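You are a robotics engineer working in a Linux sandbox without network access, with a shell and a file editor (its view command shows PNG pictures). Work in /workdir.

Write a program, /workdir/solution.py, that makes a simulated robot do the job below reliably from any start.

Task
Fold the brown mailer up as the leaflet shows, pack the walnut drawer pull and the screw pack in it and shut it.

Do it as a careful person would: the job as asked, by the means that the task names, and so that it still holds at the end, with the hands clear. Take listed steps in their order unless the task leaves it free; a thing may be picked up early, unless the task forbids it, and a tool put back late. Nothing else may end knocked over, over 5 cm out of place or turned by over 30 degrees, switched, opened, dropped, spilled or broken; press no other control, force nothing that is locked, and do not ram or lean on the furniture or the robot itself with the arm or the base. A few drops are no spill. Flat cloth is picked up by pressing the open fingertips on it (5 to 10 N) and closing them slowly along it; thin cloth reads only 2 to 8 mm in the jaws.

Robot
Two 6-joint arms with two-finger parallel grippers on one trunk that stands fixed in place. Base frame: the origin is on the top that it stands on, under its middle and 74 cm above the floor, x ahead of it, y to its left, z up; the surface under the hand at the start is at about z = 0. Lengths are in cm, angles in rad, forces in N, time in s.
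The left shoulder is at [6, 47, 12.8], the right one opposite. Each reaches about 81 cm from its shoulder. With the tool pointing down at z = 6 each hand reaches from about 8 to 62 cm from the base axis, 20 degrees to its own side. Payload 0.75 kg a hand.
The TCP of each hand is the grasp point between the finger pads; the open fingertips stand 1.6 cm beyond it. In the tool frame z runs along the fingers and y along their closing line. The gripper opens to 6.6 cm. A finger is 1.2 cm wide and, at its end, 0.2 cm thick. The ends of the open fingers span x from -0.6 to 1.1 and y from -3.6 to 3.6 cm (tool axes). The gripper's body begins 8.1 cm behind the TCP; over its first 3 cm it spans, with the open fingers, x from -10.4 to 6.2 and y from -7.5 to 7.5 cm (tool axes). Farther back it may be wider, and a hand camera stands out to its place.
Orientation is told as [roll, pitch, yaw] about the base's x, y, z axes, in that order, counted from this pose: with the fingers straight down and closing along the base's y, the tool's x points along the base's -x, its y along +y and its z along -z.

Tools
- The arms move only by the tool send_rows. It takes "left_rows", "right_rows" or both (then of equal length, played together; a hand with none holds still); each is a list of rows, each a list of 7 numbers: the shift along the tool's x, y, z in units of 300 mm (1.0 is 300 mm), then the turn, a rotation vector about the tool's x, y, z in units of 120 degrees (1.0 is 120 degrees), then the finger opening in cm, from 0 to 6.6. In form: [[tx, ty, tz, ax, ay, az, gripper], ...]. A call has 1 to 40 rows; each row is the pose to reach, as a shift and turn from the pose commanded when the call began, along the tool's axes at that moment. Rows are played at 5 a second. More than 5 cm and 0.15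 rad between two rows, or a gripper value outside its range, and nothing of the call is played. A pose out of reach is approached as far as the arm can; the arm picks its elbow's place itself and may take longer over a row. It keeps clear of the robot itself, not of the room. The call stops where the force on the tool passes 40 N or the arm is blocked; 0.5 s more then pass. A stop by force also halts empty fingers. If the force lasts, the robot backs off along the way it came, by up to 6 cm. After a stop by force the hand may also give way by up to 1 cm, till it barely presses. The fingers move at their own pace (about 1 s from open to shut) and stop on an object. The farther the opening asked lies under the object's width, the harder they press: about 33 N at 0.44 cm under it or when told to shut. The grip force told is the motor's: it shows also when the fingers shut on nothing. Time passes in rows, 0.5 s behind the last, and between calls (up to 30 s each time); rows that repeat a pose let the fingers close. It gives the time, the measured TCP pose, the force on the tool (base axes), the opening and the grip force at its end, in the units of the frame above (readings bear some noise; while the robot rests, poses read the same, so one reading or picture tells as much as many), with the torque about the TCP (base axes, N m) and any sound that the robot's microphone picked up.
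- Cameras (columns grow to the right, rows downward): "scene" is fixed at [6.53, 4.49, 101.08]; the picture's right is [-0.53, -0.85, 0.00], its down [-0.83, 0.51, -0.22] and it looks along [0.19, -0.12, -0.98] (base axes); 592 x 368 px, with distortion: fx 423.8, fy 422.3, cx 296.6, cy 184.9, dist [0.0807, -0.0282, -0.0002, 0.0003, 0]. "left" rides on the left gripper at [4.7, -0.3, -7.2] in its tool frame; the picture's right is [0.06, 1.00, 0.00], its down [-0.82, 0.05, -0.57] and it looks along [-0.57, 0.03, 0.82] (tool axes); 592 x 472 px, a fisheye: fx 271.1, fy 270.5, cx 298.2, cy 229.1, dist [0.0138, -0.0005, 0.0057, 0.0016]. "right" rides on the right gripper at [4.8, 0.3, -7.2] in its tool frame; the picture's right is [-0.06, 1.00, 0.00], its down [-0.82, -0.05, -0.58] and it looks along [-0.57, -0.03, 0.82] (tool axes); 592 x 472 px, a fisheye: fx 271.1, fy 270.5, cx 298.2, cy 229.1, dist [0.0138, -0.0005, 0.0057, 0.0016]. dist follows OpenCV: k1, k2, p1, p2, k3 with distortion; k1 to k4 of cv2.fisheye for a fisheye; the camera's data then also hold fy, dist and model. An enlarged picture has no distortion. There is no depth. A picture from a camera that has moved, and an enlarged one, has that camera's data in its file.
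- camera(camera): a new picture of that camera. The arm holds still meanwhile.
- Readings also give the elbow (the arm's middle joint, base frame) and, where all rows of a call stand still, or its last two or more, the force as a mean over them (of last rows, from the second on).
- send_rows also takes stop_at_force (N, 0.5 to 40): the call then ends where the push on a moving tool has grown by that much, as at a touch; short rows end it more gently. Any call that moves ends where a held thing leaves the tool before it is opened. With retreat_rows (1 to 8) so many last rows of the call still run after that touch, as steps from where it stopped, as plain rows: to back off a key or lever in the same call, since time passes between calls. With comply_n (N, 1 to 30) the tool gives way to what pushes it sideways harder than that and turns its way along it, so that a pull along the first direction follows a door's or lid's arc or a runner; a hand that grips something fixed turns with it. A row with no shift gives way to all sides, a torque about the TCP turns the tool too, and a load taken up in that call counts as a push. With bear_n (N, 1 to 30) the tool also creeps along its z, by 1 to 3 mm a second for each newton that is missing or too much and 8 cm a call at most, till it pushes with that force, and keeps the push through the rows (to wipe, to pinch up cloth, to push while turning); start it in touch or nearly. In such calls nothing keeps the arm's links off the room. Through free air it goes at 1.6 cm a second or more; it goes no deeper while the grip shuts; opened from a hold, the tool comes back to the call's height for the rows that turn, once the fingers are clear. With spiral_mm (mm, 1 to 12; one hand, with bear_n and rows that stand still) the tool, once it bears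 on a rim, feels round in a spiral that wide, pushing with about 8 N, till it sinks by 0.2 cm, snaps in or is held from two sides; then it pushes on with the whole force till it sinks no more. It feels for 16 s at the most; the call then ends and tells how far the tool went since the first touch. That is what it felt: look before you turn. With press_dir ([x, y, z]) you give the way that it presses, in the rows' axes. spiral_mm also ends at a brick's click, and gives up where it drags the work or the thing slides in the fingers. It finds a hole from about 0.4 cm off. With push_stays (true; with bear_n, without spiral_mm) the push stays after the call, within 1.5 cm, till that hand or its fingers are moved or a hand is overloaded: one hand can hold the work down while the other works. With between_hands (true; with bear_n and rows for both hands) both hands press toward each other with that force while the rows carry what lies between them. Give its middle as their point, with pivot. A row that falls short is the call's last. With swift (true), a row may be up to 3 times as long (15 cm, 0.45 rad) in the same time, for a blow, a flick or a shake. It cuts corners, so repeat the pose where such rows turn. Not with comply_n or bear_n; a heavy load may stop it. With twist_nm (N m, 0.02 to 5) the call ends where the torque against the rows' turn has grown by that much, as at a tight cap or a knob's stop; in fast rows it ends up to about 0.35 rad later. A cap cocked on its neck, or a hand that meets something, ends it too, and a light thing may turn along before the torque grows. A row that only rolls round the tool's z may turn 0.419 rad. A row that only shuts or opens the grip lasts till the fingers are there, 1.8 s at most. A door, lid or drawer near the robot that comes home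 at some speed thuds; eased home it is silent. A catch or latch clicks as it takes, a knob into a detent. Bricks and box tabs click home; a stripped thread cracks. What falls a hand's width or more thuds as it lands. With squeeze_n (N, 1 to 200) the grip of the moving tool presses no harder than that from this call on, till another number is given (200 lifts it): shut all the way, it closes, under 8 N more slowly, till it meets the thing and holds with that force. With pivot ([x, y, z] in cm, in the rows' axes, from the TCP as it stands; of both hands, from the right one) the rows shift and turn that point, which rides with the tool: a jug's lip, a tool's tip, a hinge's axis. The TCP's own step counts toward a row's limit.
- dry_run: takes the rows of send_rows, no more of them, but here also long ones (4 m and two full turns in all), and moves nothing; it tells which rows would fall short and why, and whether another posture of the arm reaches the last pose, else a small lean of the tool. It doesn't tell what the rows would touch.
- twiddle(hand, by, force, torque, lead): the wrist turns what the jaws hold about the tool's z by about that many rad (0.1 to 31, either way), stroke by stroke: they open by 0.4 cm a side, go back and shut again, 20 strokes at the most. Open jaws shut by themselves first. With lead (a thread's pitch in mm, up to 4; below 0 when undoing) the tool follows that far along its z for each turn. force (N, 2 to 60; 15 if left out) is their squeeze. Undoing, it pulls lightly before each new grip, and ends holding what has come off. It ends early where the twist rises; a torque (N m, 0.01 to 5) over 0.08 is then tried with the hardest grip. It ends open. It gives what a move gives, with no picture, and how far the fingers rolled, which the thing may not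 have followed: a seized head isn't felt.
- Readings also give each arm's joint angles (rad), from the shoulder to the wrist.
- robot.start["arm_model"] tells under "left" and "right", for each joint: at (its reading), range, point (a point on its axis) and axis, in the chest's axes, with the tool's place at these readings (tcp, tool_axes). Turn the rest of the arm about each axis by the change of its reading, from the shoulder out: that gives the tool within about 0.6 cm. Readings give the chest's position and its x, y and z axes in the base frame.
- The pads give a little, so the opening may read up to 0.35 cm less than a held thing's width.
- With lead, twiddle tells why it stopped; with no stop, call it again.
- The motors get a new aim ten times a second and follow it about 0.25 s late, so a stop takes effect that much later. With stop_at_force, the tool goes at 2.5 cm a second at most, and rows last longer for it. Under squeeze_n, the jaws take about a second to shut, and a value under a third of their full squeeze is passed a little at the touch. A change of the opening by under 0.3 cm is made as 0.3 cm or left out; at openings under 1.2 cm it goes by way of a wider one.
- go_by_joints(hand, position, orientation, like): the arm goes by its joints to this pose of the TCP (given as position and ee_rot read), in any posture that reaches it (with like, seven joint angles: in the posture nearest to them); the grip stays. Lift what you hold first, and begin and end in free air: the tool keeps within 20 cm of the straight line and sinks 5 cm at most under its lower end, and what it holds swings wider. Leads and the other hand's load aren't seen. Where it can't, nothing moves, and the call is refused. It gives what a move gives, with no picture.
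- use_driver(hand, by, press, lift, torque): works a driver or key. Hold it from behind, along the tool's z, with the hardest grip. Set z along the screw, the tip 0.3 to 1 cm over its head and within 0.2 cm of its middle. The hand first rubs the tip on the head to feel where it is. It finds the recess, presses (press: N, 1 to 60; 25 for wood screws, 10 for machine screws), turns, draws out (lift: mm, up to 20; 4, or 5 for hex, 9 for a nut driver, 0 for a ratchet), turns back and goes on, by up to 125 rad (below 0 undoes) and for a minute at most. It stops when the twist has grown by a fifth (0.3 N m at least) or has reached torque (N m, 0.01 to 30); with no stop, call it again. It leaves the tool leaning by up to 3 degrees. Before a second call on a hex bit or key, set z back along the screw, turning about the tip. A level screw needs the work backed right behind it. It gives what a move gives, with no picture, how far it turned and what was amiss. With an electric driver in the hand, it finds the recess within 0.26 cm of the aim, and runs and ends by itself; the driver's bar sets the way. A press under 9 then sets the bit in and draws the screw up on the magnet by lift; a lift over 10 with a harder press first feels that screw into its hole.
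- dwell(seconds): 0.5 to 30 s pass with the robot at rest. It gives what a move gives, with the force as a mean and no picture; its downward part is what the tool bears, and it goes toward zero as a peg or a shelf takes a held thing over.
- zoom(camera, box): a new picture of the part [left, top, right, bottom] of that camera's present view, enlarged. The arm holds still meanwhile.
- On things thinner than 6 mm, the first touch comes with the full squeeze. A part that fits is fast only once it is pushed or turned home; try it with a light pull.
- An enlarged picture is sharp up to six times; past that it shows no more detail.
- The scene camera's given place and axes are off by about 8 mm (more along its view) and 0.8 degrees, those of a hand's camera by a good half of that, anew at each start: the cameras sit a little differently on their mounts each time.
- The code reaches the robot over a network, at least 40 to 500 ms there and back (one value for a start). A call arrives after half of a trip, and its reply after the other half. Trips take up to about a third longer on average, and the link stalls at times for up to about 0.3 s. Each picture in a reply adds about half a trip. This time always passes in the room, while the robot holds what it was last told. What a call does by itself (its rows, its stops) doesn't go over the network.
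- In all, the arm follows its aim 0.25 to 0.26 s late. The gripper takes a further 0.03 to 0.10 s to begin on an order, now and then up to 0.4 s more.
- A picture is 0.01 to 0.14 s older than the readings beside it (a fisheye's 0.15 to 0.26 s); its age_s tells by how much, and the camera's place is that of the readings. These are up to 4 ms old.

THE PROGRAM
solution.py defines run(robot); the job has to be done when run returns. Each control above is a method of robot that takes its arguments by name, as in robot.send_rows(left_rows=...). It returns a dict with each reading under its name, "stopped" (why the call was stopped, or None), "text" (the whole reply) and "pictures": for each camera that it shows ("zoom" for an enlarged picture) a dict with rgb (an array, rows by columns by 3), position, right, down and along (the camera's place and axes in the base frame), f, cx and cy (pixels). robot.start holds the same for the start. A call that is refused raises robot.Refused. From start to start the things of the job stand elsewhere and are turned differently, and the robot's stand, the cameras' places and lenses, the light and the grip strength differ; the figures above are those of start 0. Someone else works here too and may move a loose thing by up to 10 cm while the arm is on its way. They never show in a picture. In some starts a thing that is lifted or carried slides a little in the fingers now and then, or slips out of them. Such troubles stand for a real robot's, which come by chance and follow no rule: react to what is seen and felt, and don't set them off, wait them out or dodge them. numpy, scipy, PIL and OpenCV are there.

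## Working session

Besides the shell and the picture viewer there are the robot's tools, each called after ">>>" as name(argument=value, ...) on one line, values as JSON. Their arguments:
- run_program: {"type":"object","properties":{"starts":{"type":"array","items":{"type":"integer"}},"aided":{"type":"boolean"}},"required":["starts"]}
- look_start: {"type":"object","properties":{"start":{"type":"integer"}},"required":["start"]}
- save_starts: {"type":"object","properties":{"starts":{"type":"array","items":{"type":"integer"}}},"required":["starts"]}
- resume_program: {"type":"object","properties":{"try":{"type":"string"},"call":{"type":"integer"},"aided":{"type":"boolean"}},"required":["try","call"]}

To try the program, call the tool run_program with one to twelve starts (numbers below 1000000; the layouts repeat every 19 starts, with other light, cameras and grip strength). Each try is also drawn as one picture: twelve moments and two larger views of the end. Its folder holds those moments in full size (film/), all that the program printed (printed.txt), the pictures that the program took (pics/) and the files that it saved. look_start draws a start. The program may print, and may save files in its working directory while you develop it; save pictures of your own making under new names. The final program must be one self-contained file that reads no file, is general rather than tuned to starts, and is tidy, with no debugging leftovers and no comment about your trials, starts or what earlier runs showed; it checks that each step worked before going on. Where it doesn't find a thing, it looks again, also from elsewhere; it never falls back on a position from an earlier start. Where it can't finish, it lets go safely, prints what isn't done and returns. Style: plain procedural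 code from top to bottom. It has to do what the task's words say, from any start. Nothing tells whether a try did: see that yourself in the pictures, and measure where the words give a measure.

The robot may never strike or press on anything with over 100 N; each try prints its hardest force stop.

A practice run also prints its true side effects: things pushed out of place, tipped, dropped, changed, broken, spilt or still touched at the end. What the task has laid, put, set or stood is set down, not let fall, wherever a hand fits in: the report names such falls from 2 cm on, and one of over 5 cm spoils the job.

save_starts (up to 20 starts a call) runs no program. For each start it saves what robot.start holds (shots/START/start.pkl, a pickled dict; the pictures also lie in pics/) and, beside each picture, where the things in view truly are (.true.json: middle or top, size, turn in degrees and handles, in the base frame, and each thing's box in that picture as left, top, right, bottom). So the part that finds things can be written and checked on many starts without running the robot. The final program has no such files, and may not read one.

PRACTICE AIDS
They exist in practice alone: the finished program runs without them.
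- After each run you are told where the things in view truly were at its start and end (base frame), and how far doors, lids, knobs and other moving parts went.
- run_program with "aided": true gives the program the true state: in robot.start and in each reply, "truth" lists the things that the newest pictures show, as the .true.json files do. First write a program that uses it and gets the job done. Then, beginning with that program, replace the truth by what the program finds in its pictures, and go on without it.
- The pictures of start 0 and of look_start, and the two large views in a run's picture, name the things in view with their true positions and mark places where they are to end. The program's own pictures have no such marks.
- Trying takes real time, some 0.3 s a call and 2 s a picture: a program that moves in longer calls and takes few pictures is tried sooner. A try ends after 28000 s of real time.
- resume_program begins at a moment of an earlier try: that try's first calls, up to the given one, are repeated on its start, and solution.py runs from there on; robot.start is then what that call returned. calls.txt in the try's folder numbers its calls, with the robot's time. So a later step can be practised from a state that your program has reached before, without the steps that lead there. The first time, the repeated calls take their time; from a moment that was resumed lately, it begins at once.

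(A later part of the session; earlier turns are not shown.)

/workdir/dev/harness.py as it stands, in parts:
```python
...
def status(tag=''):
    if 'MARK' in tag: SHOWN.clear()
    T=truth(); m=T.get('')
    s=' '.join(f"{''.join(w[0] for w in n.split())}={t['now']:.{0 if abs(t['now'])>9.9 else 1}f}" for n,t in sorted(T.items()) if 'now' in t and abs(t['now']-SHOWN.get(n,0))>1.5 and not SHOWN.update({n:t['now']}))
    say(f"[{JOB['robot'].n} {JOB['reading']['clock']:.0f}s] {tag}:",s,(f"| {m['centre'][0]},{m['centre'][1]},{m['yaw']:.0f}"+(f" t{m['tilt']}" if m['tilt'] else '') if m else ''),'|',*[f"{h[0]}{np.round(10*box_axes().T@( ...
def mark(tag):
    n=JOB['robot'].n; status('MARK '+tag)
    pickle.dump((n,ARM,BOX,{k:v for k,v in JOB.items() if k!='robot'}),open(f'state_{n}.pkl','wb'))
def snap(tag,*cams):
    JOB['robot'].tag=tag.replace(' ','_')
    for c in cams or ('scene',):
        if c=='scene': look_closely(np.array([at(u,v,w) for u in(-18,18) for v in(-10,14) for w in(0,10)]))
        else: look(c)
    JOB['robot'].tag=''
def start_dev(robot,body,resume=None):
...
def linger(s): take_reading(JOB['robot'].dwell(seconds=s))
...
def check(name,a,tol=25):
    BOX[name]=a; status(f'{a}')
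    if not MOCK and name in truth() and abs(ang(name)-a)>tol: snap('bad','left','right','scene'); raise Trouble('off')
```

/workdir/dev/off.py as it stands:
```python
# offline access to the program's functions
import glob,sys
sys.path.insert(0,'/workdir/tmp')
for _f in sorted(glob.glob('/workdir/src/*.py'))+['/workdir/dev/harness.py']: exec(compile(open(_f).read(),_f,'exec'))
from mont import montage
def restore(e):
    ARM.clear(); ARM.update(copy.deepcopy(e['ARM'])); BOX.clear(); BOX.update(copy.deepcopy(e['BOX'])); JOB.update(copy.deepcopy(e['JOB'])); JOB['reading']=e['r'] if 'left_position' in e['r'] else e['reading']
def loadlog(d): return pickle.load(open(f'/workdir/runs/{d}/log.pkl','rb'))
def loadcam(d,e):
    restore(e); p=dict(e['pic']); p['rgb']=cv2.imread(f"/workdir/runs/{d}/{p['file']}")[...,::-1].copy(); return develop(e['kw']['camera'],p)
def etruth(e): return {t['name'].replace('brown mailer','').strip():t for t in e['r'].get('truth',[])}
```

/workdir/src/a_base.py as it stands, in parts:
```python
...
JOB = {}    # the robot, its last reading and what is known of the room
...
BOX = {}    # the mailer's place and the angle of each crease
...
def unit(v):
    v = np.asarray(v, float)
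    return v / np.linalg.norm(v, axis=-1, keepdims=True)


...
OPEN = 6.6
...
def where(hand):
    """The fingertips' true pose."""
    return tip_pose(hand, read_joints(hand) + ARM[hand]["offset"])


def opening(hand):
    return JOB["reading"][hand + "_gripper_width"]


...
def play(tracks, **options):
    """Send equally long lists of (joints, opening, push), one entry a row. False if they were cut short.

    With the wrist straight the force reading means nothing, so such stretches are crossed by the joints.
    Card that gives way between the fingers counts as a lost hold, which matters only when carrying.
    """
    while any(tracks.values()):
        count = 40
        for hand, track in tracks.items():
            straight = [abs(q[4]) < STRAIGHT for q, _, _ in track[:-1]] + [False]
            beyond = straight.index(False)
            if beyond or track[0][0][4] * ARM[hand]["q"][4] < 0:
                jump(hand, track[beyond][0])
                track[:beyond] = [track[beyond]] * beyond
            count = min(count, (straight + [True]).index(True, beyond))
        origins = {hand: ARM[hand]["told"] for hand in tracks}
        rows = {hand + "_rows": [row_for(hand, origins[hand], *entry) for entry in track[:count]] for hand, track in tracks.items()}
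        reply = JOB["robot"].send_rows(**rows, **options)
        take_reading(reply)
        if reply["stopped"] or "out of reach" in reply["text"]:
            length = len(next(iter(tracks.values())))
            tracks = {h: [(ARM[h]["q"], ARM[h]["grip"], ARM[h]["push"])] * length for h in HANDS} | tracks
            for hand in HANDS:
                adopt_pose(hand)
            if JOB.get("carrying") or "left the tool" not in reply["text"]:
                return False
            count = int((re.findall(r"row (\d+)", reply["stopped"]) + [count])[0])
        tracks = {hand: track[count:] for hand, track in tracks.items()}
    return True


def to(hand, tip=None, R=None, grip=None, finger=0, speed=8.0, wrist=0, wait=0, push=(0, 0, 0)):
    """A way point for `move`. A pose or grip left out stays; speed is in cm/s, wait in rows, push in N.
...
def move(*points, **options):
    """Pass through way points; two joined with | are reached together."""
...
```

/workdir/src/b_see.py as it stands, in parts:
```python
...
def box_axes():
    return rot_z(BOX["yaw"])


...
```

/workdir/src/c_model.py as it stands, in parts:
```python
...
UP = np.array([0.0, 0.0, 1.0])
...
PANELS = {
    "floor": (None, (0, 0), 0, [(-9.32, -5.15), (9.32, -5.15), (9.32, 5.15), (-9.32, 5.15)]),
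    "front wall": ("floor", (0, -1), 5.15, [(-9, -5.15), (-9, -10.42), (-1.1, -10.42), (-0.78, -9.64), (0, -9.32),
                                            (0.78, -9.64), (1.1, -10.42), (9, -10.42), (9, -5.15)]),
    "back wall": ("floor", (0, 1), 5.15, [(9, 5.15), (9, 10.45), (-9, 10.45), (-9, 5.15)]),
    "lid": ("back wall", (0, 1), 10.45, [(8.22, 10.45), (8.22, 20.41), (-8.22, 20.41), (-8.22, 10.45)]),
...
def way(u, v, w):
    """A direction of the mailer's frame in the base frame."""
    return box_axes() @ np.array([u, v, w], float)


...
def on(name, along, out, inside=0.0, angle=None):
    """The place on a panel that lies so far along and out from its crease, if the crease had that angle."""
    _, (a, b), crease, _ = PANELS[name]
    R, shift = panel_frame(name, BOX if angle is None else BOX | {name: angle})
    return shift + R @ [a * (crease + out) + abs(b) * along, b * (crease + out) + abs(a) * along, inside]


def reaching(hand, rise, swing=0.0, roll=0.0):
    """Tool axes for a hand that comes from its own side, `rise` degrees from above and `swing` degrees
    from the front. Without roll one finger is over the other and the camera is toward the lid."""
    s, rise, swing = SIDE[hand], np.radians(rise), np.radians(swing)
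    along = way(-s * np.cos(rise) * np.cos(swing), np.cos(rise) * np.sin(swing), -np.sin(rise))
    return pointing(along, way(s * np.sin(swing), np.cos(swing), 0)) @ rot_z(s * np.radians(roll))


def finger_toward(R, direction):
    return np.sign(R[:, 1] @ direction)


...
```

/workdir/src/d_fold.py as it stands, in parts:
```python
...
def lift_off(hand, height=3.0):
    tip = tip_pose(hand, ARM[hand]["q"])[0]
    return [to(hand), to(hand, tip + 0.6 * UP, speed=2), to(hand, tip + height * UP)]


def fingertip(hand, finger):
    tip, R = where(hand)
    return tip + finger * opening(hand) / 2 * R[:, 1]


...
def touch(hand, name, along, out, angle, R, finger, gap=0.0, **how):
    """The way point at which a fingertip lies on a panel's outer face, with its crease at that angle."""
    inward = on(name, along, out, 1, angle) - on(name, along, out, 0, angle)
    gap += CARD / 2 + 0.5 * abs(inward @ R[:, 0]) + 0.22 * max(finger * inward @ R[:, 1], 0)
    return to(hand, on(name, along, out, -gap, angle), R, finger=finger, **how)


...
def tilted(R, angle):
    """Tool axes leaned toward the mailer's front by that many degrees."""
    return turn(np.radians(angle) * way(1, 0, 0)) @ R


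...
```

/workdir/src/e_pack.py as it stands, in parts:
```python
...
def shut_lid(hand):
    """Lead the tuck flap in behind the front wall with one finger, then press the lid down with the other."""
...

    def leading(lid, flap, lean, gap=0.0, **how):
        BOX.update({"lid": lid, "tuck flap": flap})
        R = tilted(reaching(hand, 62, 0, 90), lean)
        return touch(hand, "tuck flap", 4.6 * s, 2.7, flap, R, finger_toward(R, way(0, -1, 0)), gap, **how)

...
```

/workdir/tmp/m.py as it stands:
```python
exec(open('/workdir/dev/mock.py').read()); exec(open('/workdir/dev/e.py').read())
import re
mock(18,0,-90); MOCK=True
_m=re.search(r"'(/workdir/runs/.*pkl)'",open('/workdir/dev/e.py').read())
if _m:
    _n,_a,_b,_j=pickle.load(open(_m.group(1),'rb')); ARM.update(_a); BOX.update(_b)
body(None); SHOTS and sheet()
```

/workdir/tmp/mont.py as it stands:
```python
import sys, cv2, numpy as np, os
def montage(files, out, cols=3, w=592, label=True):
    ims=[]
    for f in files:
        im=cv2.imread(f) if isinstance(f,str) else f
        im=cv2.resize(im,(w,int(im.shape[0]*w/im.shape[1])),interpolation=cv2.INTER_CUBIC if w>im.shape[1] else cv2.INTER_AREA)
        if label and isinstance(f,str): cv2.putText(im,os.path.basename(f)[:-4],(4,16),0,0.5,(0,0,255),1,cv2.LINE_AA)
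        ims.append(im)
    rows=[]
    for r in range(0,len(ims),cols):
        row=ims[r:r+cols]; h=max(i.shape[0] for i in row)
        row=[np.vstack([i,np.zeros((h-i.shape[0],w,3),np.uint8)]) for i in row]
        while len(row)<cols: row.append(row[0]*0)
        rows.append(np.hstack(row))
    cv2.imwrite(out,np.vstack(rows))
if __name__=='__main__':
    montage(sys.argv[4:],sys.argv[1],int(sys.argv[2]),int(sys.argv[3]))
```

>>> resume_program(try="041_start7", call=231, aided=true)

```text
start 7: the program ran to its end; ended at 717 s after 53 calls; force stops 0; side effects: order box lid is still touched; order box left roll is still touched; picture: runs/042_start7/film.png
truly, at the start (base frame, cm): brown mailer middle [22.4, 2.1, 0.2], turned -79.0 degrees; walnut drawer pull middle [21.8, -26.9, 1.3], turned -45.0 degrees; brown mailer inside top [22.8, 2.2, 0.3], turned -79.0 degrees; screw pack middle [35.0, -23.5, 1.1], turned -108.0 degrees; brown mailer lid middle [37.6, 4.9, 0.2], turned to -0.0 degrees (shut 90.0, open 0.0); brown mailer back wall middle [30.1, 3.5, 0.2], turned to -0.0 degrees (shut 90.0, open 0.0); brown mailer right lid wing middle [39.5, -5.0, 0.2], turned to 0.0 degrees (shut 90.0, open 0.0); brown mailer right back ear middle [32.0, -7.5, 0.2], turned to 0.0 degrees (shut 90.0, open 0.0); brown mailer tuck flap middle [44.7, 6.3, 0.2], turned to -0.0 degrees (shut 90.0, open 0.0); brown mailer left lid wing middle [35.8, 14.9, 0.2], turned to 0.0 degrees (shut 90.0, open 0.0); brown mailer left back ear middle [27.9, 14.5, 0.2], turned to 0.0 degrees (shut 90.0, open 0.0); brown mailer right outer wall middle [24.6, -9.7, 0.2], turned to -0.0 degrees (shut 90.0, open 0.0); brown mailer right wall top middle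 [25.2, -12.7, 0.2], turned to -0.0 degrees (shut 90.0, open 0.0); brown mailer left outer wall middle [20.2, 13.9, 0.2], turned to -0.0 degrees (shut 90.0, open 0.0); brown mailer right inner wall middle [25.7, -15.5, 0.2], turned to 0.0 degrees (shut 90.0, open 0.0); mailer leaflet middle [61.2, 6.6, 13.3], turned -93.0 degrees
truly, at the end (base frame, cm): brown mailer middle [17.9, 0.9, 0.2], turned -91.0 degrees; walnut drawer pull middle [16.9, 0.9, 1.6], turned 88.0 degrees; brown mailer inside top [18.3, 0.9, 0.3], turned -91.0 degrees; screw pack middle [20.5, -1.9, 1.4], turned -93.0 degrees; brown mailer left wall top middle [18.1, 9.9, 5.5], turned to 85.1 degrees (shut 90.0, open 0.0); brown mailer left lid wing middle [19.3, 8.6, 9.2], turned to 102.9 degrees (shut 90.0, open 0.0); brown mailer right lid wing middle [18.9, -6.9, 9.2], turned to 102.9 degrees (shut 90.0, open 0.0); brown mailer left outer wall middle [18.1, 10.3, 2.8], turned to 89.5 degrees (shut 90.0, open 0.0); brown mailer left inner wall middle [18.1, 9.5, 2.9], turned to 94.1 degrees (shut 90.0, open 0.0); brown mailer left front ear middle [15.2, 10.0, 2.7], turned to 89.4 degrees (shut 90.0, open 0.0); brown mailer tuck flap middle [16.4, 0.9, 14.6], turned to 59.4 degrees (shut 90.0, open 0.0); brown mailer lid middle [20.8, 0.8, 10.0], turned to 24.8 degrees (shut 90.0, open 0.0); brown mailer right wall top middle [17.7, -8.1, 5.5], turned to 79.8 degrees (shut 90.0, open 0.0); brown mailer right inner wall middle [17.7, -7.7, 3.0], turned to 99.3 degrees (shut 90.0, open 0.0); brown mailer right outer wall middle [17.7, -8.4, 2.8], turned to 89.6 degrees (shut 90.0, open 0.0); brown mailer right front ear middle [14.8, -8.0, 2.7], turned to 89.4 degrees (shut 90.0, open 0.0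)
truly, parts that move: brown mailer lid turns from 90 (shut) to 0 (open) degrees: -0 at the start, -42.5 to 45.5 on the way, 24.8 at the end; brown mailer back wall turns from 90 (shut) to 0 (open) degrees: -0 at the start, -0 to 90.9 on the way, 90.9 at the end; brown mailer right lid wing turns from 90 (shut) to 0 (open) degrees: 0 at the start, 0 to 172 on the way, 102.9 at the end; brown mailer right back ear turns from 90 (shut) to 0 (open) degrees: 0 at the start, 0 to 89.5 on the way, 89.5 at the end; brown mailer tuck flap turns from 90 (shut) to 0 (open) degrees: -0 at the start, -0 to 106.3 on the way, 59.4 at the end; brown mailer left lid wing turns from 90 (shut) to 0 (open) degrees: 0 at the start, 0 to 172 on the way, 102.9 at the end; brown mailer left back ear turns from 90 (shut) to 0 (open) degrees: 0 at the start, 0 to 89.4 on the way, 89.4 at the end; brown mailer right outer wall turns from 90 (shut) to 0 (open) degrees: -0 at the start, -0 to 89.6 on the way, 89.6 at the end
```

```bash
cd /workdir; ./see 5 320 20
```

```text
runs/042_start7
[232 571s] wing: bw=89 fw=90 lbe=89 lwt=85 l=-22 rbe=89 rfe=89 riw=99 row=90 rwt=80 tf=54 | 17.7,0.8,-91 | l[1 1 0]g0.20 r[ 1  2 -1]
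[234 577s] 105: bw=86 liw=94 llw=105 l=-41 | 17.7,0.8,-91 | l[ 1 -2  2]g0.18 r[ 1  2 -1]
[235 582s] 52: bw=89 llw=50 low=90 rlw=6.2 | 17.7,0.8,-91 | l[ 0  1 -2] r[ 1  2 -1]
[236 585s] p1:  | 17.7,0.8,-91 | l[-1  0 -2] r[ 1  2 -1]
[238 587s] 90: llw=84 l=-22 | 17.7,0.8,-91 | l[-2  0 -2] r[ 1  2 -1]
[239 589s] 128: llw=131 l=-27 | 17.7,0.8,-91 | l[-1 -2 -2] r[ 1  2 -1]
[241 601s] 164: bw=87 llw=172 l=-40 | 17.7,0.8,-91 | l[ 1 -3  0] r[ 1  2 -1]
[243 604s] sync: bw=89 llw=103 | 17.7,0.8,-91 | l[ 0  0 -2] r[ 1  2 -1]
[245 614s] sync:  | 17.7,0.8,-91 | l[-1 -2 -2]g6.38 r[ 1 -1 -1]
[245 614s] swap:  | 17.7,0.8,-91 | l[-1 -2 -2]g6.38 r[ 1 -1 -1]
[246 620s] wing: l=-27 | 17.7,0.8,-91 | l[-2 -2 -2]g6.38 r[-3 -1 -2]g0.18
[248 626s] 105: bw=87 lfe=89 l=-40 rlw=105 tf=50 | 17.8,0.8,-91 | l[-2 -1 -2]g6.40 r[-1 -3 -1]g0.20
[249 631s] 52: bw=89 rlw=50 | 17.8,0.8,-91 | l[-2 -1 -2]g6.40 r[ 0  0 -2]
[250 634s] p1:  | 17.8,0.8,-91 | l[-2 -1 -2]g6.40 r[ 0 -1 -2]
[252 636s] 90: l=-21 rlw=89 | 17.8,0.8,-91 | l[-2 -1 -2]g6.40 r[ 1 -1 -3]
[253 638s] 128: l=-26 rlw=131 | 17.8,0.8,-91 | l[-2 -1 -2]g6.40 r[ 1 -2 -3]
[255 650s] 164: bw=87 l=-39 rlw=172 | 17.8,0.8,-91 | l[-2 -1 -3]g6.40 r[-1 -4  0]
[258 659s] sync: bw=89 l=-22 rlw=103 | 17.8,0.8,-91 | l[-1  0  1]g6.40 r[ 1 -1  0]
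[259 659s] MARK wings: bw=89 fw=90 llw=103 lwt=85 l=-22 rbe=89 rfe=89 riw=99 rlw=103 row=90 rwt=80 tf=50 | 17.8,0.8,-91 | l[-1  0  1]g6.40 r[ 1 -1  0]
[259 659s] -27:  | 17.8,0.8,-91 | l[-1  0  1]g6.40 r[ 1 -1  0]
True 3.48
[261 671s] above:  | 17.8,0.8,-91 | l[-1  1  1]g6.40 r[ 1  0 -3]g3.48
[263 674s] down: lbe=89 liw=94 low=90 | 17.8,0.9,-91 | l[-1  1  1]g6.40 r[ 1 -1  0]g3.48
[265 676s] open:  | 17.8,0.9,-91 | l[-1  1  1]g6.40 r[ 1 -1  0]
[266 680s] out:  | 17.8,0.9,-91 | l[-1  1  1]g6.40 r[ 0  0 -2]
True 2.09
[268 694s] above:  | 17.8,0.9,-91 | l[-1  1  0]g6.40 r[ 1  0 -4]g2.09
[270 696s] down:  | 17.8,0.9,-91 | l[-1  1  0]g6.40 r[ 0  1 -3]g2.09
[272 698s] open:  | 17.9,0.8,-91 | l[-1  1  0]g6.40 r[ 1  1 -4]
[273 702s] out:  | 17.9,0.8,-91 | l[-1  1  0]g6.40 r[ 0 -1 -2]
[274 702s] sync:  | 17.9,0.8,-91 | l[-1  1  0]g6.40 r[ 0 -1 -2]
[274 702s] MARK packed: bw=89 fw=90 liw=94 llw=103 lwt=85 l=-22 rfe=89 riw=99 rlw=103 row=90 rwt=80 tf=50 | 17.9,0.8,-91 | l[-1  1  0]g6.40 r[ 0 -1 -2]
[275 706s] rim: lbe=89 low=90 | 17.9,0.8,-91 t1 | l[-2  0 -2] r[ 1  0 -3]
[276 710s] touch:  | 17.9,0.9,-91 t1 | l[-2  0 -2] r[-1  0 -2]
[278 712s] 0: l=3.8 rbe=90 tf=58 | 17.9,0.9,-91 | l[-2  0 -2] r[0 2 0]
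[279 714s] 20: bw=91 l=25 tf=72 | 17.9,0.9,-91 | l[-2  0 -2] r[-1  0  3]
[280 715s] 38: l=46 tf=83 | 17.9,0.9,-91 | l[-3  0 -3] r[-3 -7  4]
[281 716s] 52: l=26 tf=71 | 17.9,0.9,-91 | l[-3  0 -3] r[-1 -4 -1]
Traceback (most recent call last):
  File "solution.py", line 989, in start_dev
    body(spy)
    ~~~~^^^^^
  File "solution.py", line 1016, in body
    shut_lid(Rr); snap('end',Rr,'scene'); linger(10); status('end')
    ~~~~~~~~^^^^
  File "solution.py", line 935, in shut_lid
    move(leading(*k, speed=4)); check('lid', k[0], 14)
                                ~~~~~^^^^^^^^^^^^^^^^^
  File "solution.py", line 1007, in check
    if not MOCK and name in truth() and abs(ang(name)-a)>tol: snap('bad','left','right','scene'); raise Trouble('off')
                                                                                                  ^^^^^^^^^^^^^^^^^^^^
<run_path>.Trouble: off
```

View /workdir/tmp/a.png

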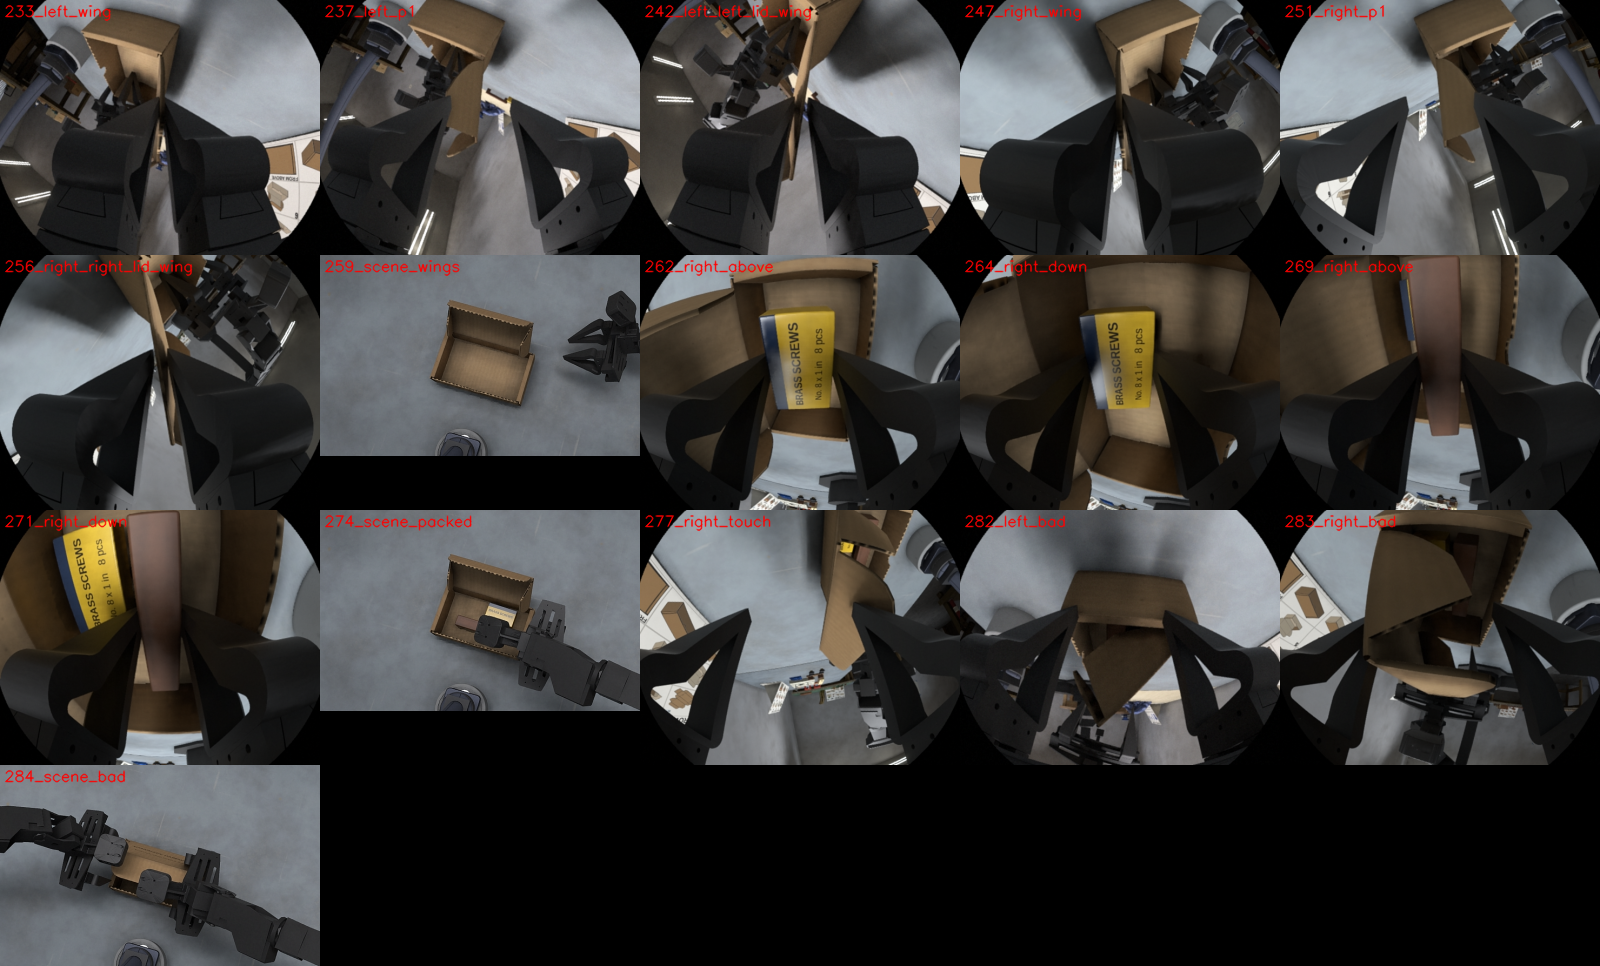

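```bash
cd /workdir; cat > tmp/t.py <<'E'
exec(open('/workdir/dev/off.py').read())
d,h,name,a,b=sys.argv[1],sys.argv[2],sys.argv[3],int(sys.argv[4]),int(sys.argv[5])
for e in loadlog(d):
    if a<=e['n']<=b and 'left_position' in e['r']:
        restore(e); plan=dict(BOX); T=etruth(e); BOX.update({n:T[n]['now'] for n in PANELS if n in T and n})
        p,R=where(h); o=on(name,0,0); M=np.array([on(name,1,0)-o,on(name,0,1)-o,on(name,0,0,1)-o])
        print(e['n'],'L,F',BOX['lid'],BOX['tuck flap'],*[M@(fingertip(h,f)-o) for f in(1,-1)],'F',box_axes().T@e['r'][h+'_ft_force'],'g',opening(h))
E
python3 tmp/t.py 042_start7 right "tuck flap" 275 282
```

```text
275 L,F -21.5 50.4 [14.08  0.82 12.61] [14.08  0.05  9.9 ] F [-6.91  0.28 -1.  ] g 2.82
276 L,F -20.3 51.1 [ 4.55  2.37 -0.59] [ 4.55 -1.7  -5.77] F [-9.12  6.64  1.4 ] g 6.58
278 L,F 3.8 58.4 [ 4.56  1.58 -0.61] [ 4.57 -4.41 -3.33] F [-6.8   5.78  2.9 ] g 6.58
279 L,F 25.1 72.4 [ 4.55  1.37 -0.5 ] [ 4.53 -5.2   0.  ] F [-5.46  3.11  5.8 ] g 6.58
280 L,F 45.5 82.6 [ 4.36  1.69 -0.56] [ 4.32 -4.16  2.49] F [-2.89 -0.65  5.3 ] g 6.6
281 L,F 26.4 71.2 [4.52 5.46 4.69] [ 4.5  -1.04  3.67] F [-0.6  -0.21  3.6 ] g 6.58
```

```bash
cd /workdir; python3 - <<'E'
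s=open('/workdir/src/e_pack.py').read()
a=s.index("    def leading(")
s=s[:a]+'''    upright = reaching(hand, 62, 0, 90)

    def one_finger(name, out, lid, flap, lean, gap=0.0, **how):
        BOX.update({"lid": lid, "tuck flap": flap})
        R = tilted(upright, lean)
        return touch(hand, name, 4.6 * s, out, BOX[name], R, finger_toward(R, way(0, 1 if name == "lid" else -1, 0)), gap, grip=OPEN, **how)

    def both_fingers(lid, flap):
        BOX.update({"lid": lid, "tuck flap": flap})
        front, back = on("tuck flap", 4.6 * s, 2.5, -0.28), on("lid", 4.6 * s, 6.4, -0.32)
        lean = np.degrees(np.arcsin(unit(back - front)[2]))
        return to(hand, (front + back) / 2, tilted(upright, lean), np.linalg.norm(back - front), speed=3)

    lid, flap = BOX["lid"], BOX["tuck flap"]
    move(one_finger("tuck flap", 3, lid, flap, -15, 2.5, speed=18, wrist=1), one_finger("tuck flap", 3, lid, flap, -15, speed=4)); status('touch'); snap('touch', hand)
    for k in ((5, 60), (24, 70)):
        move(one_finger("tuck flap", 2.8, *k, -20, speed=4)); check('lid', k[0], 14)
    for k in ((40, 90), (48, 103), (55, 113), (63, 113), (70, 107)):
        move(both_fingers(*k)); check('lid', k[0], 10)
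    snap('entry', hand)
    move(one_finger("lid", 6.4, 71, 103, 22, wait=1)); status('over')
    for lid, lean in ((77, 17), (84, 12), (90, 10)):
        move(one_finger("lid", 6.4, lid, 90, lean, speed=2)); check('lid', lid, 10)
    move(to(hand, push=-8 * UP, wait=75)); status('pressed'); snap('pressed', hand)
    move(*lift_off(hand, 6), *lift_off(holder, 6)); status('off')


'''
open('/workdir/src/e_pack.py','w').write(s)
E
cat > dev/e.py <<'E'
L,Rr='left','right'
def body(robot):
    shut_lid(Rr); snap('end',Rr,'scene'); linger(30); mark('end')
def run(robot): start_dev(robot,body,'/workdir/runs/042_start7/state_274.pkl')
E
python3 tmp/m.py; ./mk dev/e.py
```

```text
rim: 3.4s [-0.3  0.6  0.6] [-0.2  1.2 -0.1]  |
touch: 3.2s [-0.3  0.6  0.6] [ 0.5  1.2 -0.8]  |
5: 1.6s [-0.3  0.6  0.6] [ 0.6  1.2 -0.7]  |
24: 1.2s [-0.3  0.6  0.6] [ 0.6  1.  -0.7]  |
40: 1.2s [-0.3  0.6  0.6] [ 0.5  0.9 -0.7]  |
48: 0.6s [-0.3  0.6  0.6] [ 0.3  0.7 -0.5]  |
55: 0.4s [-0.3  0.6  0.6] [-0.   0.6 -0.2]  |
63: 0.4s [-0.3  0.6  0.6] [-0.4  0.5  0.1]  |
70: 0.4s [-0.3  0.6  0.6] [-0.6  0.5  0.3] rpole=4.33 | r.fin+/tf-0.0
over: 0.6s [-0.3  0.6  0.6] [-0.7  0.5  0.4] rpole=2.96 |
77: 0.4s [-0.3  0.6  0.6] [-0.5  0.5  0.3] rpole=3.54 |
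84: 0.4s [-0.3  0.6  0.6] [-0.3  0.5  0.1] rpole=4.77 hands=3.98 | r.fin-/l-0.0
90: 0.4s [-0.3  0.6  0.6] [-0.2  0.4  0. ] hands=3.73 |
pressed: 15.2s [-0.3  0.6  0.6] [-0.2  0.4  0. ] hands=3.73 |
off: 3.0s [-0.2  0.8  0.5] [-0.2  0.6 -0. ] hands=3.73 |
end: 0.0s [-0.2  0.8  0.5] [-0.2  0.6 -0. ] hands=3.73 |
```

>>> resume_program(try="042_start7", call=274, aided=true)

```text
start 7: the program ran to its end; ended at 778 s after 22 calls; force stops 0; side effects: none; picture: runs/043_start7/film.png
truly, at the start (base frame, cm): brown mailer middle [22.4, 2.1, 0.2], turned -79.0 degrees; walnut drawer pull middle [21.8, -26.9, 1.3], turned -45.0 degrees; brown mailer inside top [22.8, 2.2, 0.3], turned -79.0 degrees; screw pack middle [35.0, -23.5, 1.1], turned -108.0 degrees; brown mailer lid middle [37.6, 4.9, 0.2], turned to -0.0 degrees (shut 90.0, open 0.0); brown mailer back wall middle [30.1, 3.5, 0.2], turned to -0.0 degrees (shut 90.0, open 0.0); brown mailer right lid wing middle [39.5, -5.0, 0.2], turned to 0.0 degrees (shut 90.0, open 0.0); brown mailer right back ear middle [32.0, -7.5, 0.2], turned to 0.0 degrees (shut 90.0, open 0.0); brown mailer tuck flap middle [44.7, 6.3, 0.2], turned to -0.0 degrees (shut 90.0, open 0.0); brown mailer left lid wing middle [35.8, 14.9, 0.2], turned to 0.0 degrees (shut 90.0, open 0.0); brown mailer left back ear middle [27.9, 14.5, 0.2], turned to 0.0 degrees (shut 90.0, open 0.0); brown mailer right outer wall middle [24.6, -9.7, 0.2], turned to -0.0 degrees (shut 90.0, open 0.0); brown mailer right wall top middle [25.2, -12.7, 0.2], turned to -0.0 degrees (shut 90.0, open 0.0); brown mailer left outer wall middle [20.2, 13.9, 0.2], turned to -0.0 degrees (shut 90.0, open 0.0); brown mailer right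 inner wall middle [25.7, -15.5, 0.2], turned to 0.0 degrees (shut 90.0, open 0.0); mailer leaflet middle [61.2, 6.6, 13.3], turned -93.0 degrees
truly, at the end (base frame, cm): brown mailer middle [19.1, 0.6, 0.2], turned -88.0 degrees; walnut drawer pull middle [17.9, 0.6, 1.6], turned 91.0 degrees; brown mailer inside top [19.5, 0.7, 0.3], turned -88.0 degrees; screw pack middle [21.6, -2.0, 1.4], turned -90.0 degrees; brown mailer tuck flap middle [13.8, 0.5, 10.9], turned to 47.1 degrees (shut 90.0, open 0.0); brown mailer left lid wing middle [18.7, 8.4, 6.9], turned to 102.8 degrees (shut 90.0, open 0.0); brown mailer left wall top middle [18.9, 9.7, 5.5], turned to 84.9 degrees (shut 90.0, open 0.0); brown mailer right lid wing middle [19.1, -7.1, 6.9], turned to 102.8 degrees (shut 90.0, open 0.0); brown mailer lid middle [20.1, 0.7, 8.4], turned to 52.8 degrees (shut 90.0, open 0.0); brown mailer left inner wall middle [18.9, 9.3, 2.9], turned to 94.3 degrees (shut 90.0, open 0.0); brown mailer left outer wall middle [18.9, 10.0, 2.8], turned to 89.5 degrees (shut 90.0, open 0.0); brown mailer right wall top middle [19.3, -8.4, 5.5], turned to 79.8 degrees (shut 90.0, open 0.0); brown mailer front wall middle [14.0, 0.5, 2.8], turned to 90.9 degrees (shut 90.0, open 0.0); brown mailer left back ear middle [21.7, 9.7, 2.6], turned to 89.4 degrees (shut 90.0, open 0.0); brown mailer right front ear middle [16.5, -8.4, 2.6], turned to 89.5 degrees (shut 90.0, open 0.0); brown mailer right inner wall middle [19.3, -8.0, 3.0], turned to 99.3 degrees (shut 90.0, open 0.0)
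truly, parts that move: brown mailer lid turns from 90 (shut) to 0 (open) degrees: -0 at the start, -40.9 to 86.3 on the way, 52.8 at the end; brown mailer back wall turns from 90 (shut) to 0 (open) degrees: -0 at the start, -0 to 91.4 on the way, 91.4 at the end; brown mailer right lid wing turns from 90 (shut) to 0 (open) degrees: 0 at the start, 0 to 172 on the way, 102.8 at the end; brown mailer right back ear turns from 90 (shut) to 0 (open) degrees: 0 at the start, 0 to 89.5 on the way, 89.5 at the end; brown mailer tuck flap turns from 90 (shut) to 0 (open) degrees: -0 at the start, -0 to 99.4 on the way, 47.1 at the end; brown mailer left lid wing turns from 90 (shut) to 0 (open) degrees: 0 at the start, 0 to 172 on the way, 102.8 at the end; brown mailer left back ear turns from 90 (shut) to 0 (open) degrees: 0 at the start, 0 to 89.5 on the way, 89.4 at the end; brown mailer right outer wall turns from 90 (shut) to 0 (open) degrees: -0 at the start, -0 to 89.6 on the way, 89.6 at the end
```

```bash
cd /workdir; ./see 5 320 20; python3 tmp/t.py 043_start7 right "tuck flap" 275 292
```

```text
runs/043_start7
[275 707s] rim: bw=89 fw=90 lbe=89 liw=94 llw=103 low=90 lwt=85 rfe=89 riw=99 rlw=103 row=90 rwt=80 | 17.9,0.8,-91 | l[-2  1 -3] r[ 1  1 -2]
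[276 711s] touch: l=-21 tf=51 | 17.9,0.8,-91 | l[-2  0 -3] r[-1 -1 -1]
[278 713s] 5: bw=91 l=3.9 rbe=90 tf=59 | 17.9,0.8,-91 | l[-3  0 -3] r[ 0  2 -1]
[279 715s] 24: l=23 tf=66 | 17.9,0.8,-92 | l[-3  0 -3] r[0 2 1]
[280 717s] 40: l=33 tf=93 | 17.9,0.8,-92 | l[-3  0 -4] r[-2  1  5]
  ! 281 stopped in row 3 (right hand): the held thing left the tool; the commanded pose is now the measured one
[281 719s] 48: l=44 tf=99 | 17.9,0.8,-91 | l[0 0 0] r[0 0 0]
[282 720s] 55: l=55 tf=93 | 18.5,0.8,-89 | l[0 0 0] r[-2 -4  4]
[283 721s] 63: l=65 tf=83 | 18.9,0.7,-89 | l[0 0 0] r[-2 -4  2]
[284 723s] 70: l=72 tf=73 | 19.2,0.7,-88 | l[0 0 0] r[-1 -2  0]
[286 724s] over: tf=62 | 19.3,0.7,-88 | l[0 0 0] r[0 3 0]
[287 725s] 77: l=78 tf=60 | 19.2,0.7,-88 | l[0 0 0] r[0 2 0]
[288 726s] 84: l=82 | 19.2,0.7,-88 | l[0 0 0] r[-1  3  1]
[289 727s] 90: l=85 tf=50 | 19.2,0.8,-88 | l[0 0 0] r[-1  4  4]
[291 744s] pressed: fw=92 tf=44 | 19.2,0.6,-88 | l[0 0 0] r[0 3 2]
[293 747s] off: l=53 tf=47 | 19.1,0.6,-88 | l[ 0 -1 -2] r[ 0  1 -1]
[296 778s] MARK end: fw=91 lbe=89 liw=94 llw=103 low=90 lwt=85 l=53 rfe=90 riw=99 rlw=103 rwt=80 tf=47 | 19.1,0.6,-88 | l[1 0 4] r[-2  1  5]
275 L,F -21.5 50.4 [14.1   0.83 12.48] [14.09  0.05  9.77] F [-6.03  1.79 -0.5 ] g 2.82
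276 L,F -20.6 50.6 [ 4.57  2.78 -0.56] [ 4.53 -1.82 -5.27] F [-7.03  7.18  0.7 ] g 6.58
278 L,F 3.9 59.0 [ 4.55  2.28 -0.5 ] [ 4.59 -4.26 -1.22] F [-7.61  6.07  2.3 ] g 6.58
279 L,F 23.2 66.5 [ 4.56  2.18 -0.43] [ 4.58 -3.96  1.92] F [-6.49  4.89  1.7 ] g 6.58
280 L,F 32.8 93.4 [ 4.42  3.36 -0.46] [4.41 0.37 3.08] F [-5.37  3.71  3.9 ] g 4.64
281 L,F 44.2 99.4 [ 4.38  3.09 -0.55] [4.35 0.64 2.95] F [ 2.82 -1.15  1.1 ] g 4.27
282 L,F 54.7 93.1 [4.4  2.38 0.06] [ 4.41 -0.21  3.06] F [-6.82  1.18  2.8 ] g 3.96
283 L,F 65.0 83.2 [4.42 2.05 0.47] [ 4.41 -0.88  3.1 ] F [-0.77 -1.71  5.1 ] g 3.94
284 L,F 72.3 73.2 [4.53 2.1  0.74] [ 4.51 -1.48  3.11] F [ 1.11 -0.38  3.9 ] g 4.29
286 L,F 71.7 62.1 [4.57 3.92 0.77] [ 4.57 -2.24  3.12] F [-1.42  1.08  3.5 ] g 6.6
287 L,F 77.6 59.7 [ 4.61  3.46 -0.18] [ 4.64 -2.3   3.05] F [ 0.9   0.02 -1.1 ] g 6.6
288 L,F 82.3 59.6 [ 4.53  2.93 -1.01] [ 4.55 -2.23  3.11] F [ 5.41 -0.31  3.2 ] g 6.6
289 L,F 85.2 49.7 [ 4.45  2.78 -0.9 ] [ 4.46 -2.7   2.77] F [1.2  0.22 9.2 ] g 6.6
290 L,F 86.0 45.7 [ 4.66  2.86 -0.74] [ 4.54 -2.85  2.56] F [-5.44  2.51 11.  ] g 6.6
291 L,F 86.3 43.6 [ 4.7   2.89 -0.67] [ 4.58 -2.92  2.45] F [-3.42  1.34 10.8 ] g 6.6
```

View /workdir/tmp/a.png

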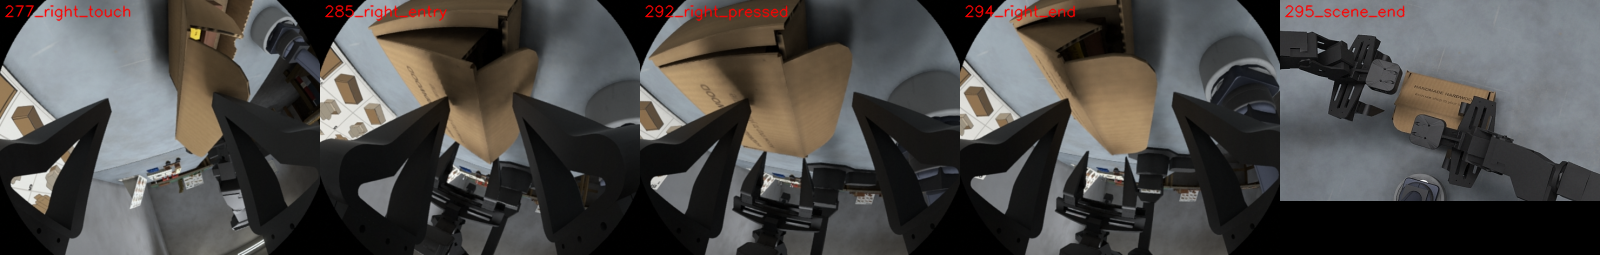

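```bash
cd /workdir; python3 - <<'E'
s=open('/workdir/src/a_base.py').read()
s=s.replace('''    while any(tracks.values()):
        count = 40
''','''    stops = 0
    while any(tracks.values()):
        count = 40
''').replace('''            if JOB.get("carrying") or "left the tool" not in reply["text"]:
                return False
            count = int((re.findall(r"row (\\d+)", reply["stopped"]) + [count])[0])
''','''            stops += 1
            if JOB.get("carrying") or "left the tool" not in reply["text"] or stops > 8:
                return False
            count = int((re.findall(r"row (\\d+)", reply["text"]) + [count])[0]) - 1
''')
open('/workdir/src/a_base.py','w').write(s)
E
grep -n "stops" src/a_base.py; ./mk dev/e.py
```

```text
196:    stops = 0
215:            stops += 1
216:            if JOB.get("carrying") or "left the tool" not in reply["text"] or stops > 8:
```

>>> resume_program(try="042_start7", call=274, aided=true)

```text
start 7: the program ran to its end; ended at 780 s after 24 calls; force stops 0; side effects: none; picture: runs/044_start7/film.png
truly, at the start (base frame, cm): brown mailer middle [22.4, 2.1, 0.2], turned -79.0 degrees; walnut drawer pull middle [21.8, -26.9, 1.3], turned -45.0 degrees; brown mailer inside top [22.8, 2.2, 0.3], turned -79.0 degrees; screw pack middle [35.0, -23.5, 1.1], turned -108.0 degrees; brown mailer lid middle [37.6, 4.9, 0.2], turned to -0.0 degrees (shut 90.0, open 0.0); brown mailer back wall middle [30.1, 3.5, 0.2], turned to -0.0 degrees (shut 90.0, open 0.0); brown mailer right lid wing middle [39.5, -5.0, 0.2], turned to 0.0 degrees (shut 90.0, open 0.0); brown mailer right back ear middle [32.0, -7.5, 0.2], turned to 0.0 degrees (shut 90.0, open 0.0); brown mailer tuck flap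 middle [44.7, 6.3, 0.2], turned to -0.0 degrees (shut 90.0, open 0.0); brown mailer left lid wing middle [35.8, 14.9, 0.2], turned to 0.0 degrees (shut 90.0, open 0.0); brown mailer left back ear middle [27.9, 14.5, 0.2], turned to 0.0 degrees (shut 90.0, open 0.0); brown mailer right outer wall middle [24.6, -9.7, 0.2], turned to -0.0 degrees (shut 90.0, open 0.0); brown mailer right wall top middle [25.2, -12.7, 0.2], turned to -0.0 degrees (shut 90.0, open 0.0); brown mailer left outer wall middle [20.2, 13.9, 0.2], turned to -0.0 degrees (shut 90.0, open 0.0); brown mailer right inner wall middle [25.7, -15.5, 0.2], turned to 0.0 degrees (shut 90.0, open 0.0); mailer leaflet middle [61.2, 6.6, 13.3], turned -93.0 degrees
truly, at the end (base frame, cm): brown mailer middle [17.9, 0.5, 0.2], turned -91.0 degrees; walnut drawer pull middle [16.8, 0.6, 1.6], turned 88.0 degrees; brown mailer inside top [18.3, 0.5, 0.3], turned -91.0 degrees; screw pack middle [20.3, -2.2, 1.4], turned -92.0 degrees; brown mailer left wall top middle [18.1, 9.5, 5.5], turned to 85.0 degrees (shut 90.0, open 0.0); brown mailer right wall top middle [17.7, -8.5, 5.5], turned to 79.8 degrees (shut 90.0, open 0.0); brown mailer lid middle [17.9, 0.5, 5.2], turned to 91.3 degrees (shut 90.0, open 0.0); brown mailer left lid wing middle [18.1, 8.3, 3.4], turned to 102.9 degrees (shut 90.0, open 0.0); brown mailer left inner wall middle [18.1, 9.2, 2.9], turned to 94.2 degrees (shut 90.0, open 0.0); brown mailer left outer wall middle [18.1, 9.9, 2.8], turned to 89.5 degrees (shut 90.0, open 0.0); brown mailer right lid wing middle [17.7, -7.3, 3.4], turned to 102.9 degrees (shut 90.0, open 0.0); brown mailer right front ear middle [14.7, -8.4, 2.7], turned to 89.4 degrees (shut 90.0, open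 0.0); brown mailer front wall middle [12.7, 0.7, 2.8], turned to 89.1 degrees (shut 90.0, open 0.0); brown mailer tuck flap middle [13.0, 0.6, 2.7], turned to 88.3 degrees (shut 90.0, open 0.0); brown mailer right inner wall middle [17.7, -8.1, 3.0], turned to 99.3 degrees (shut 90.0, open 0.0); brown mailer right outer wall middle [17.6, -8.8, 2.8], turned to 89.6 degrees (shut 90.0, open 0.0)
truly, parts that move: brown mailer lid turns from 90 (shut) to 0 (open) degrees: -0 at the start, -21.5 to 91.3 on the way, 91.3 at the end; brown mailer back wall turns from 90 (shut) to 0 (open) degrees: -0 at the start, -0 to 91.4 on the way, 91.4 at the end; brown mailer right lid wing turns from 90 (shut) to 0 (open) degrees: 0 at the start, 0 to 103.1 on the way, 102.9 at the end; brown mailer right back ear turns from 90 (shut) to 0 (open) degrees: 0 at the start, 0 to 89.5 on the way, 89.5 at the end; brown mailer tuck flap turns from 90 (shut) to 0 (open) degrees: -0 at the start, -0 to 112.5 on the way, 88.3 at the end; brown mailer left lid wing turns from 90 (shut) to 0 (open) degrees: 0 at the start, 0 to 103.1 on the way, 102.9 at the end; brown mailer left back ear turns from 90 (shut) to 0 (open) degrees: 0 at the start, 0 to 89.4 on the way, 89.4 at the end; brown mailer right outer wall turns from 90 (shut) to 0 (open) degrees: -0 at the start, -0 to 89.6 on the way, 89.6 at the end
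```

```bash
cd /workdir; ./see 5 320 20; python3 tmp/t.py 044_start7 right "tuck flap" 279 292
```

```text
runs/044_start7
[275 707s] rim: fw=90 lbe=89 lfe=89 liw=94 llw=103 low=90 lwt=85 rfe=89 riw=99 rlw=103 row=90 rwt=80 | 17.9,0.8,-91 | l[-2  0 -3] r[ 1  1 -2]
[276 711s] touch: bw=89 l=-21 tf=51 | 17.9,0.8,-91 | l[-2  0 -3] r[-1  0 -1]
[278 713s] 5: bw=91 l=3.9 rbe=90 tf=58 | 17.8,0.7,-92 | l[-4  0 -4] r[ 0  2 -1]
[279 715s] 24: l=24 tf=65 | 17.8,0.7,-92 | l[-5 -1 -5] r[0 1 1]
[280 717s] 40: l=31 tf=97 | 17.8,0.7,-92 | l[-5 -1 -6] r[-2  2  6]
  ! 281 stopped in row 3 (right hand): the held thing left the tool; the commanded pose is now the measured one
[282 720s] 48: l=43 tf=103 | 17.8,0.7,-92 | l[-5 -1 -6] r[-3 -3  4]
  ! 283 stopped in row 2 (right hand): the held thing left the tool; the commanded pose is now the measured one
[284 722s] 55: l=51 tf=111 | 17.8,0.7,-92 | l[-6 -1 -6] r[-2 -5  3]
[285 723s] 63: l=60 tf=112 | 17.8,0.8,-92 | l[-6 -1 -6] r[-3 -5  2]
[286 724s] 70: l=68 tf=104 | 18.0,0.8,-91 | l[-6 -1 -6] r[-3 -4  0]
[288 726s] over:  | 18.0,0.8,-91 | l[-6 -1 -6] r[ 0  3 -1]
[289 727s] 77: l=73 tf=102 | 17.9,0.8,-91 | l[-6 -1 -6] r[1 4 1]
[290 728s] 84: l=80 tf=98 | 17.9,0.8,-91 | l[-6 -1 -6] r[0 5 2]
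[291 729s] 90: l=86 tf=93 | 17.9,0.8,-91 | l[-6 -1 -6] r[-1  5  2]
[293 745s] pressed: tf=88 | 17.9,0.8,-91 | l[-6 -1 -6] r[ 3  3 -3]
[295 749s] off: l=91 | 17.9,0.5,-91 | l[ 0 -1 -2] r[ 0  0 -1]
[298 780s] MARK end: fw=89 liw=94 llw=103 low=90 lwt=85 l=91 rfe=89 riw=99 rlw=103 row=90 rwt=80 tf=88 | 17.9,0.5,-91 | l[2 0 4] r[-2  1  5]
279 L,F 23.6 64.9 [ 4.56  2.18 -0.46] [ 4.62 -4.01  1.79] F [-6.29  5.19  1.7 ] g 6.58
280 L,F 30.7 96.7 [ 4.41  3.62 -0.56] [4.4  0.68 3.06] F [-5.36  3.41  5.  ] g 4.66
281 L,F 42.4 102.6 [ 4.38  3.3  -0.68] [4.34 0.91 2.89] F [ 0.72 -0.89  0.8 ] g 4.29
282 L,F 42.7 103.3 [ 4.35  3.28 -0.68] [4.33 0.96 2.95] F [-0.28 -1.41  6.6 ] g 4.31
283 L,F 50.3 110.5 [ 4.38  2.99 -0.81] [4.37 1.21 2.61] F [ 2.2  -0.16  0.9 ] g 3.85
284 L,F 51.4 110.8 [ 4.38  2.97 -0.79] [4.36 1.26 2.68] F [-0.46 -2.21  7.5 ] g 3.87
285 L,F 59.9 112.5 [ 4.33  2.85 -0.8 ] [4.31 1.28 2.73] F [-0.77 -1.51  6.2 ] g 3.87
286 L,F 68.4 104.1 [ 4.36  2.82 -0.62] [4.32 0.75 3.06] F [-0.58 -1.31  4.6 ] g 4.22
288 L,F 67.8 103.6 [ 4.61  4.32 -1.89] [4.63 0.88 3.74] F [-0.63  1.69  4.5 ] g 6.6
289 L,F 72.7 102.1 [ 4.65  3.33 -2.22] [4.66 0.71 3.84] F [1.99 0.33 1.1 ] g 6.6
290 L,F 79.7 98.4 [ 4.55  2.13 -2.4 ] [4.59 0.41 3.97] F [5.29 0.79 4.2 ] g 6.6
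291 L,F 86.5 92.9 [ 4.5   1.36 -2.45] [ 4.53 -0.01  4.  ] F [1.48 1.23 6.  ] g 6.6
292 L,F 90 88.3 [ 4.91  1.29 -2.6 ] [ 4.81 -0.18  3.83] F [-1.92  0.87  7.5 ] g 6.6
```

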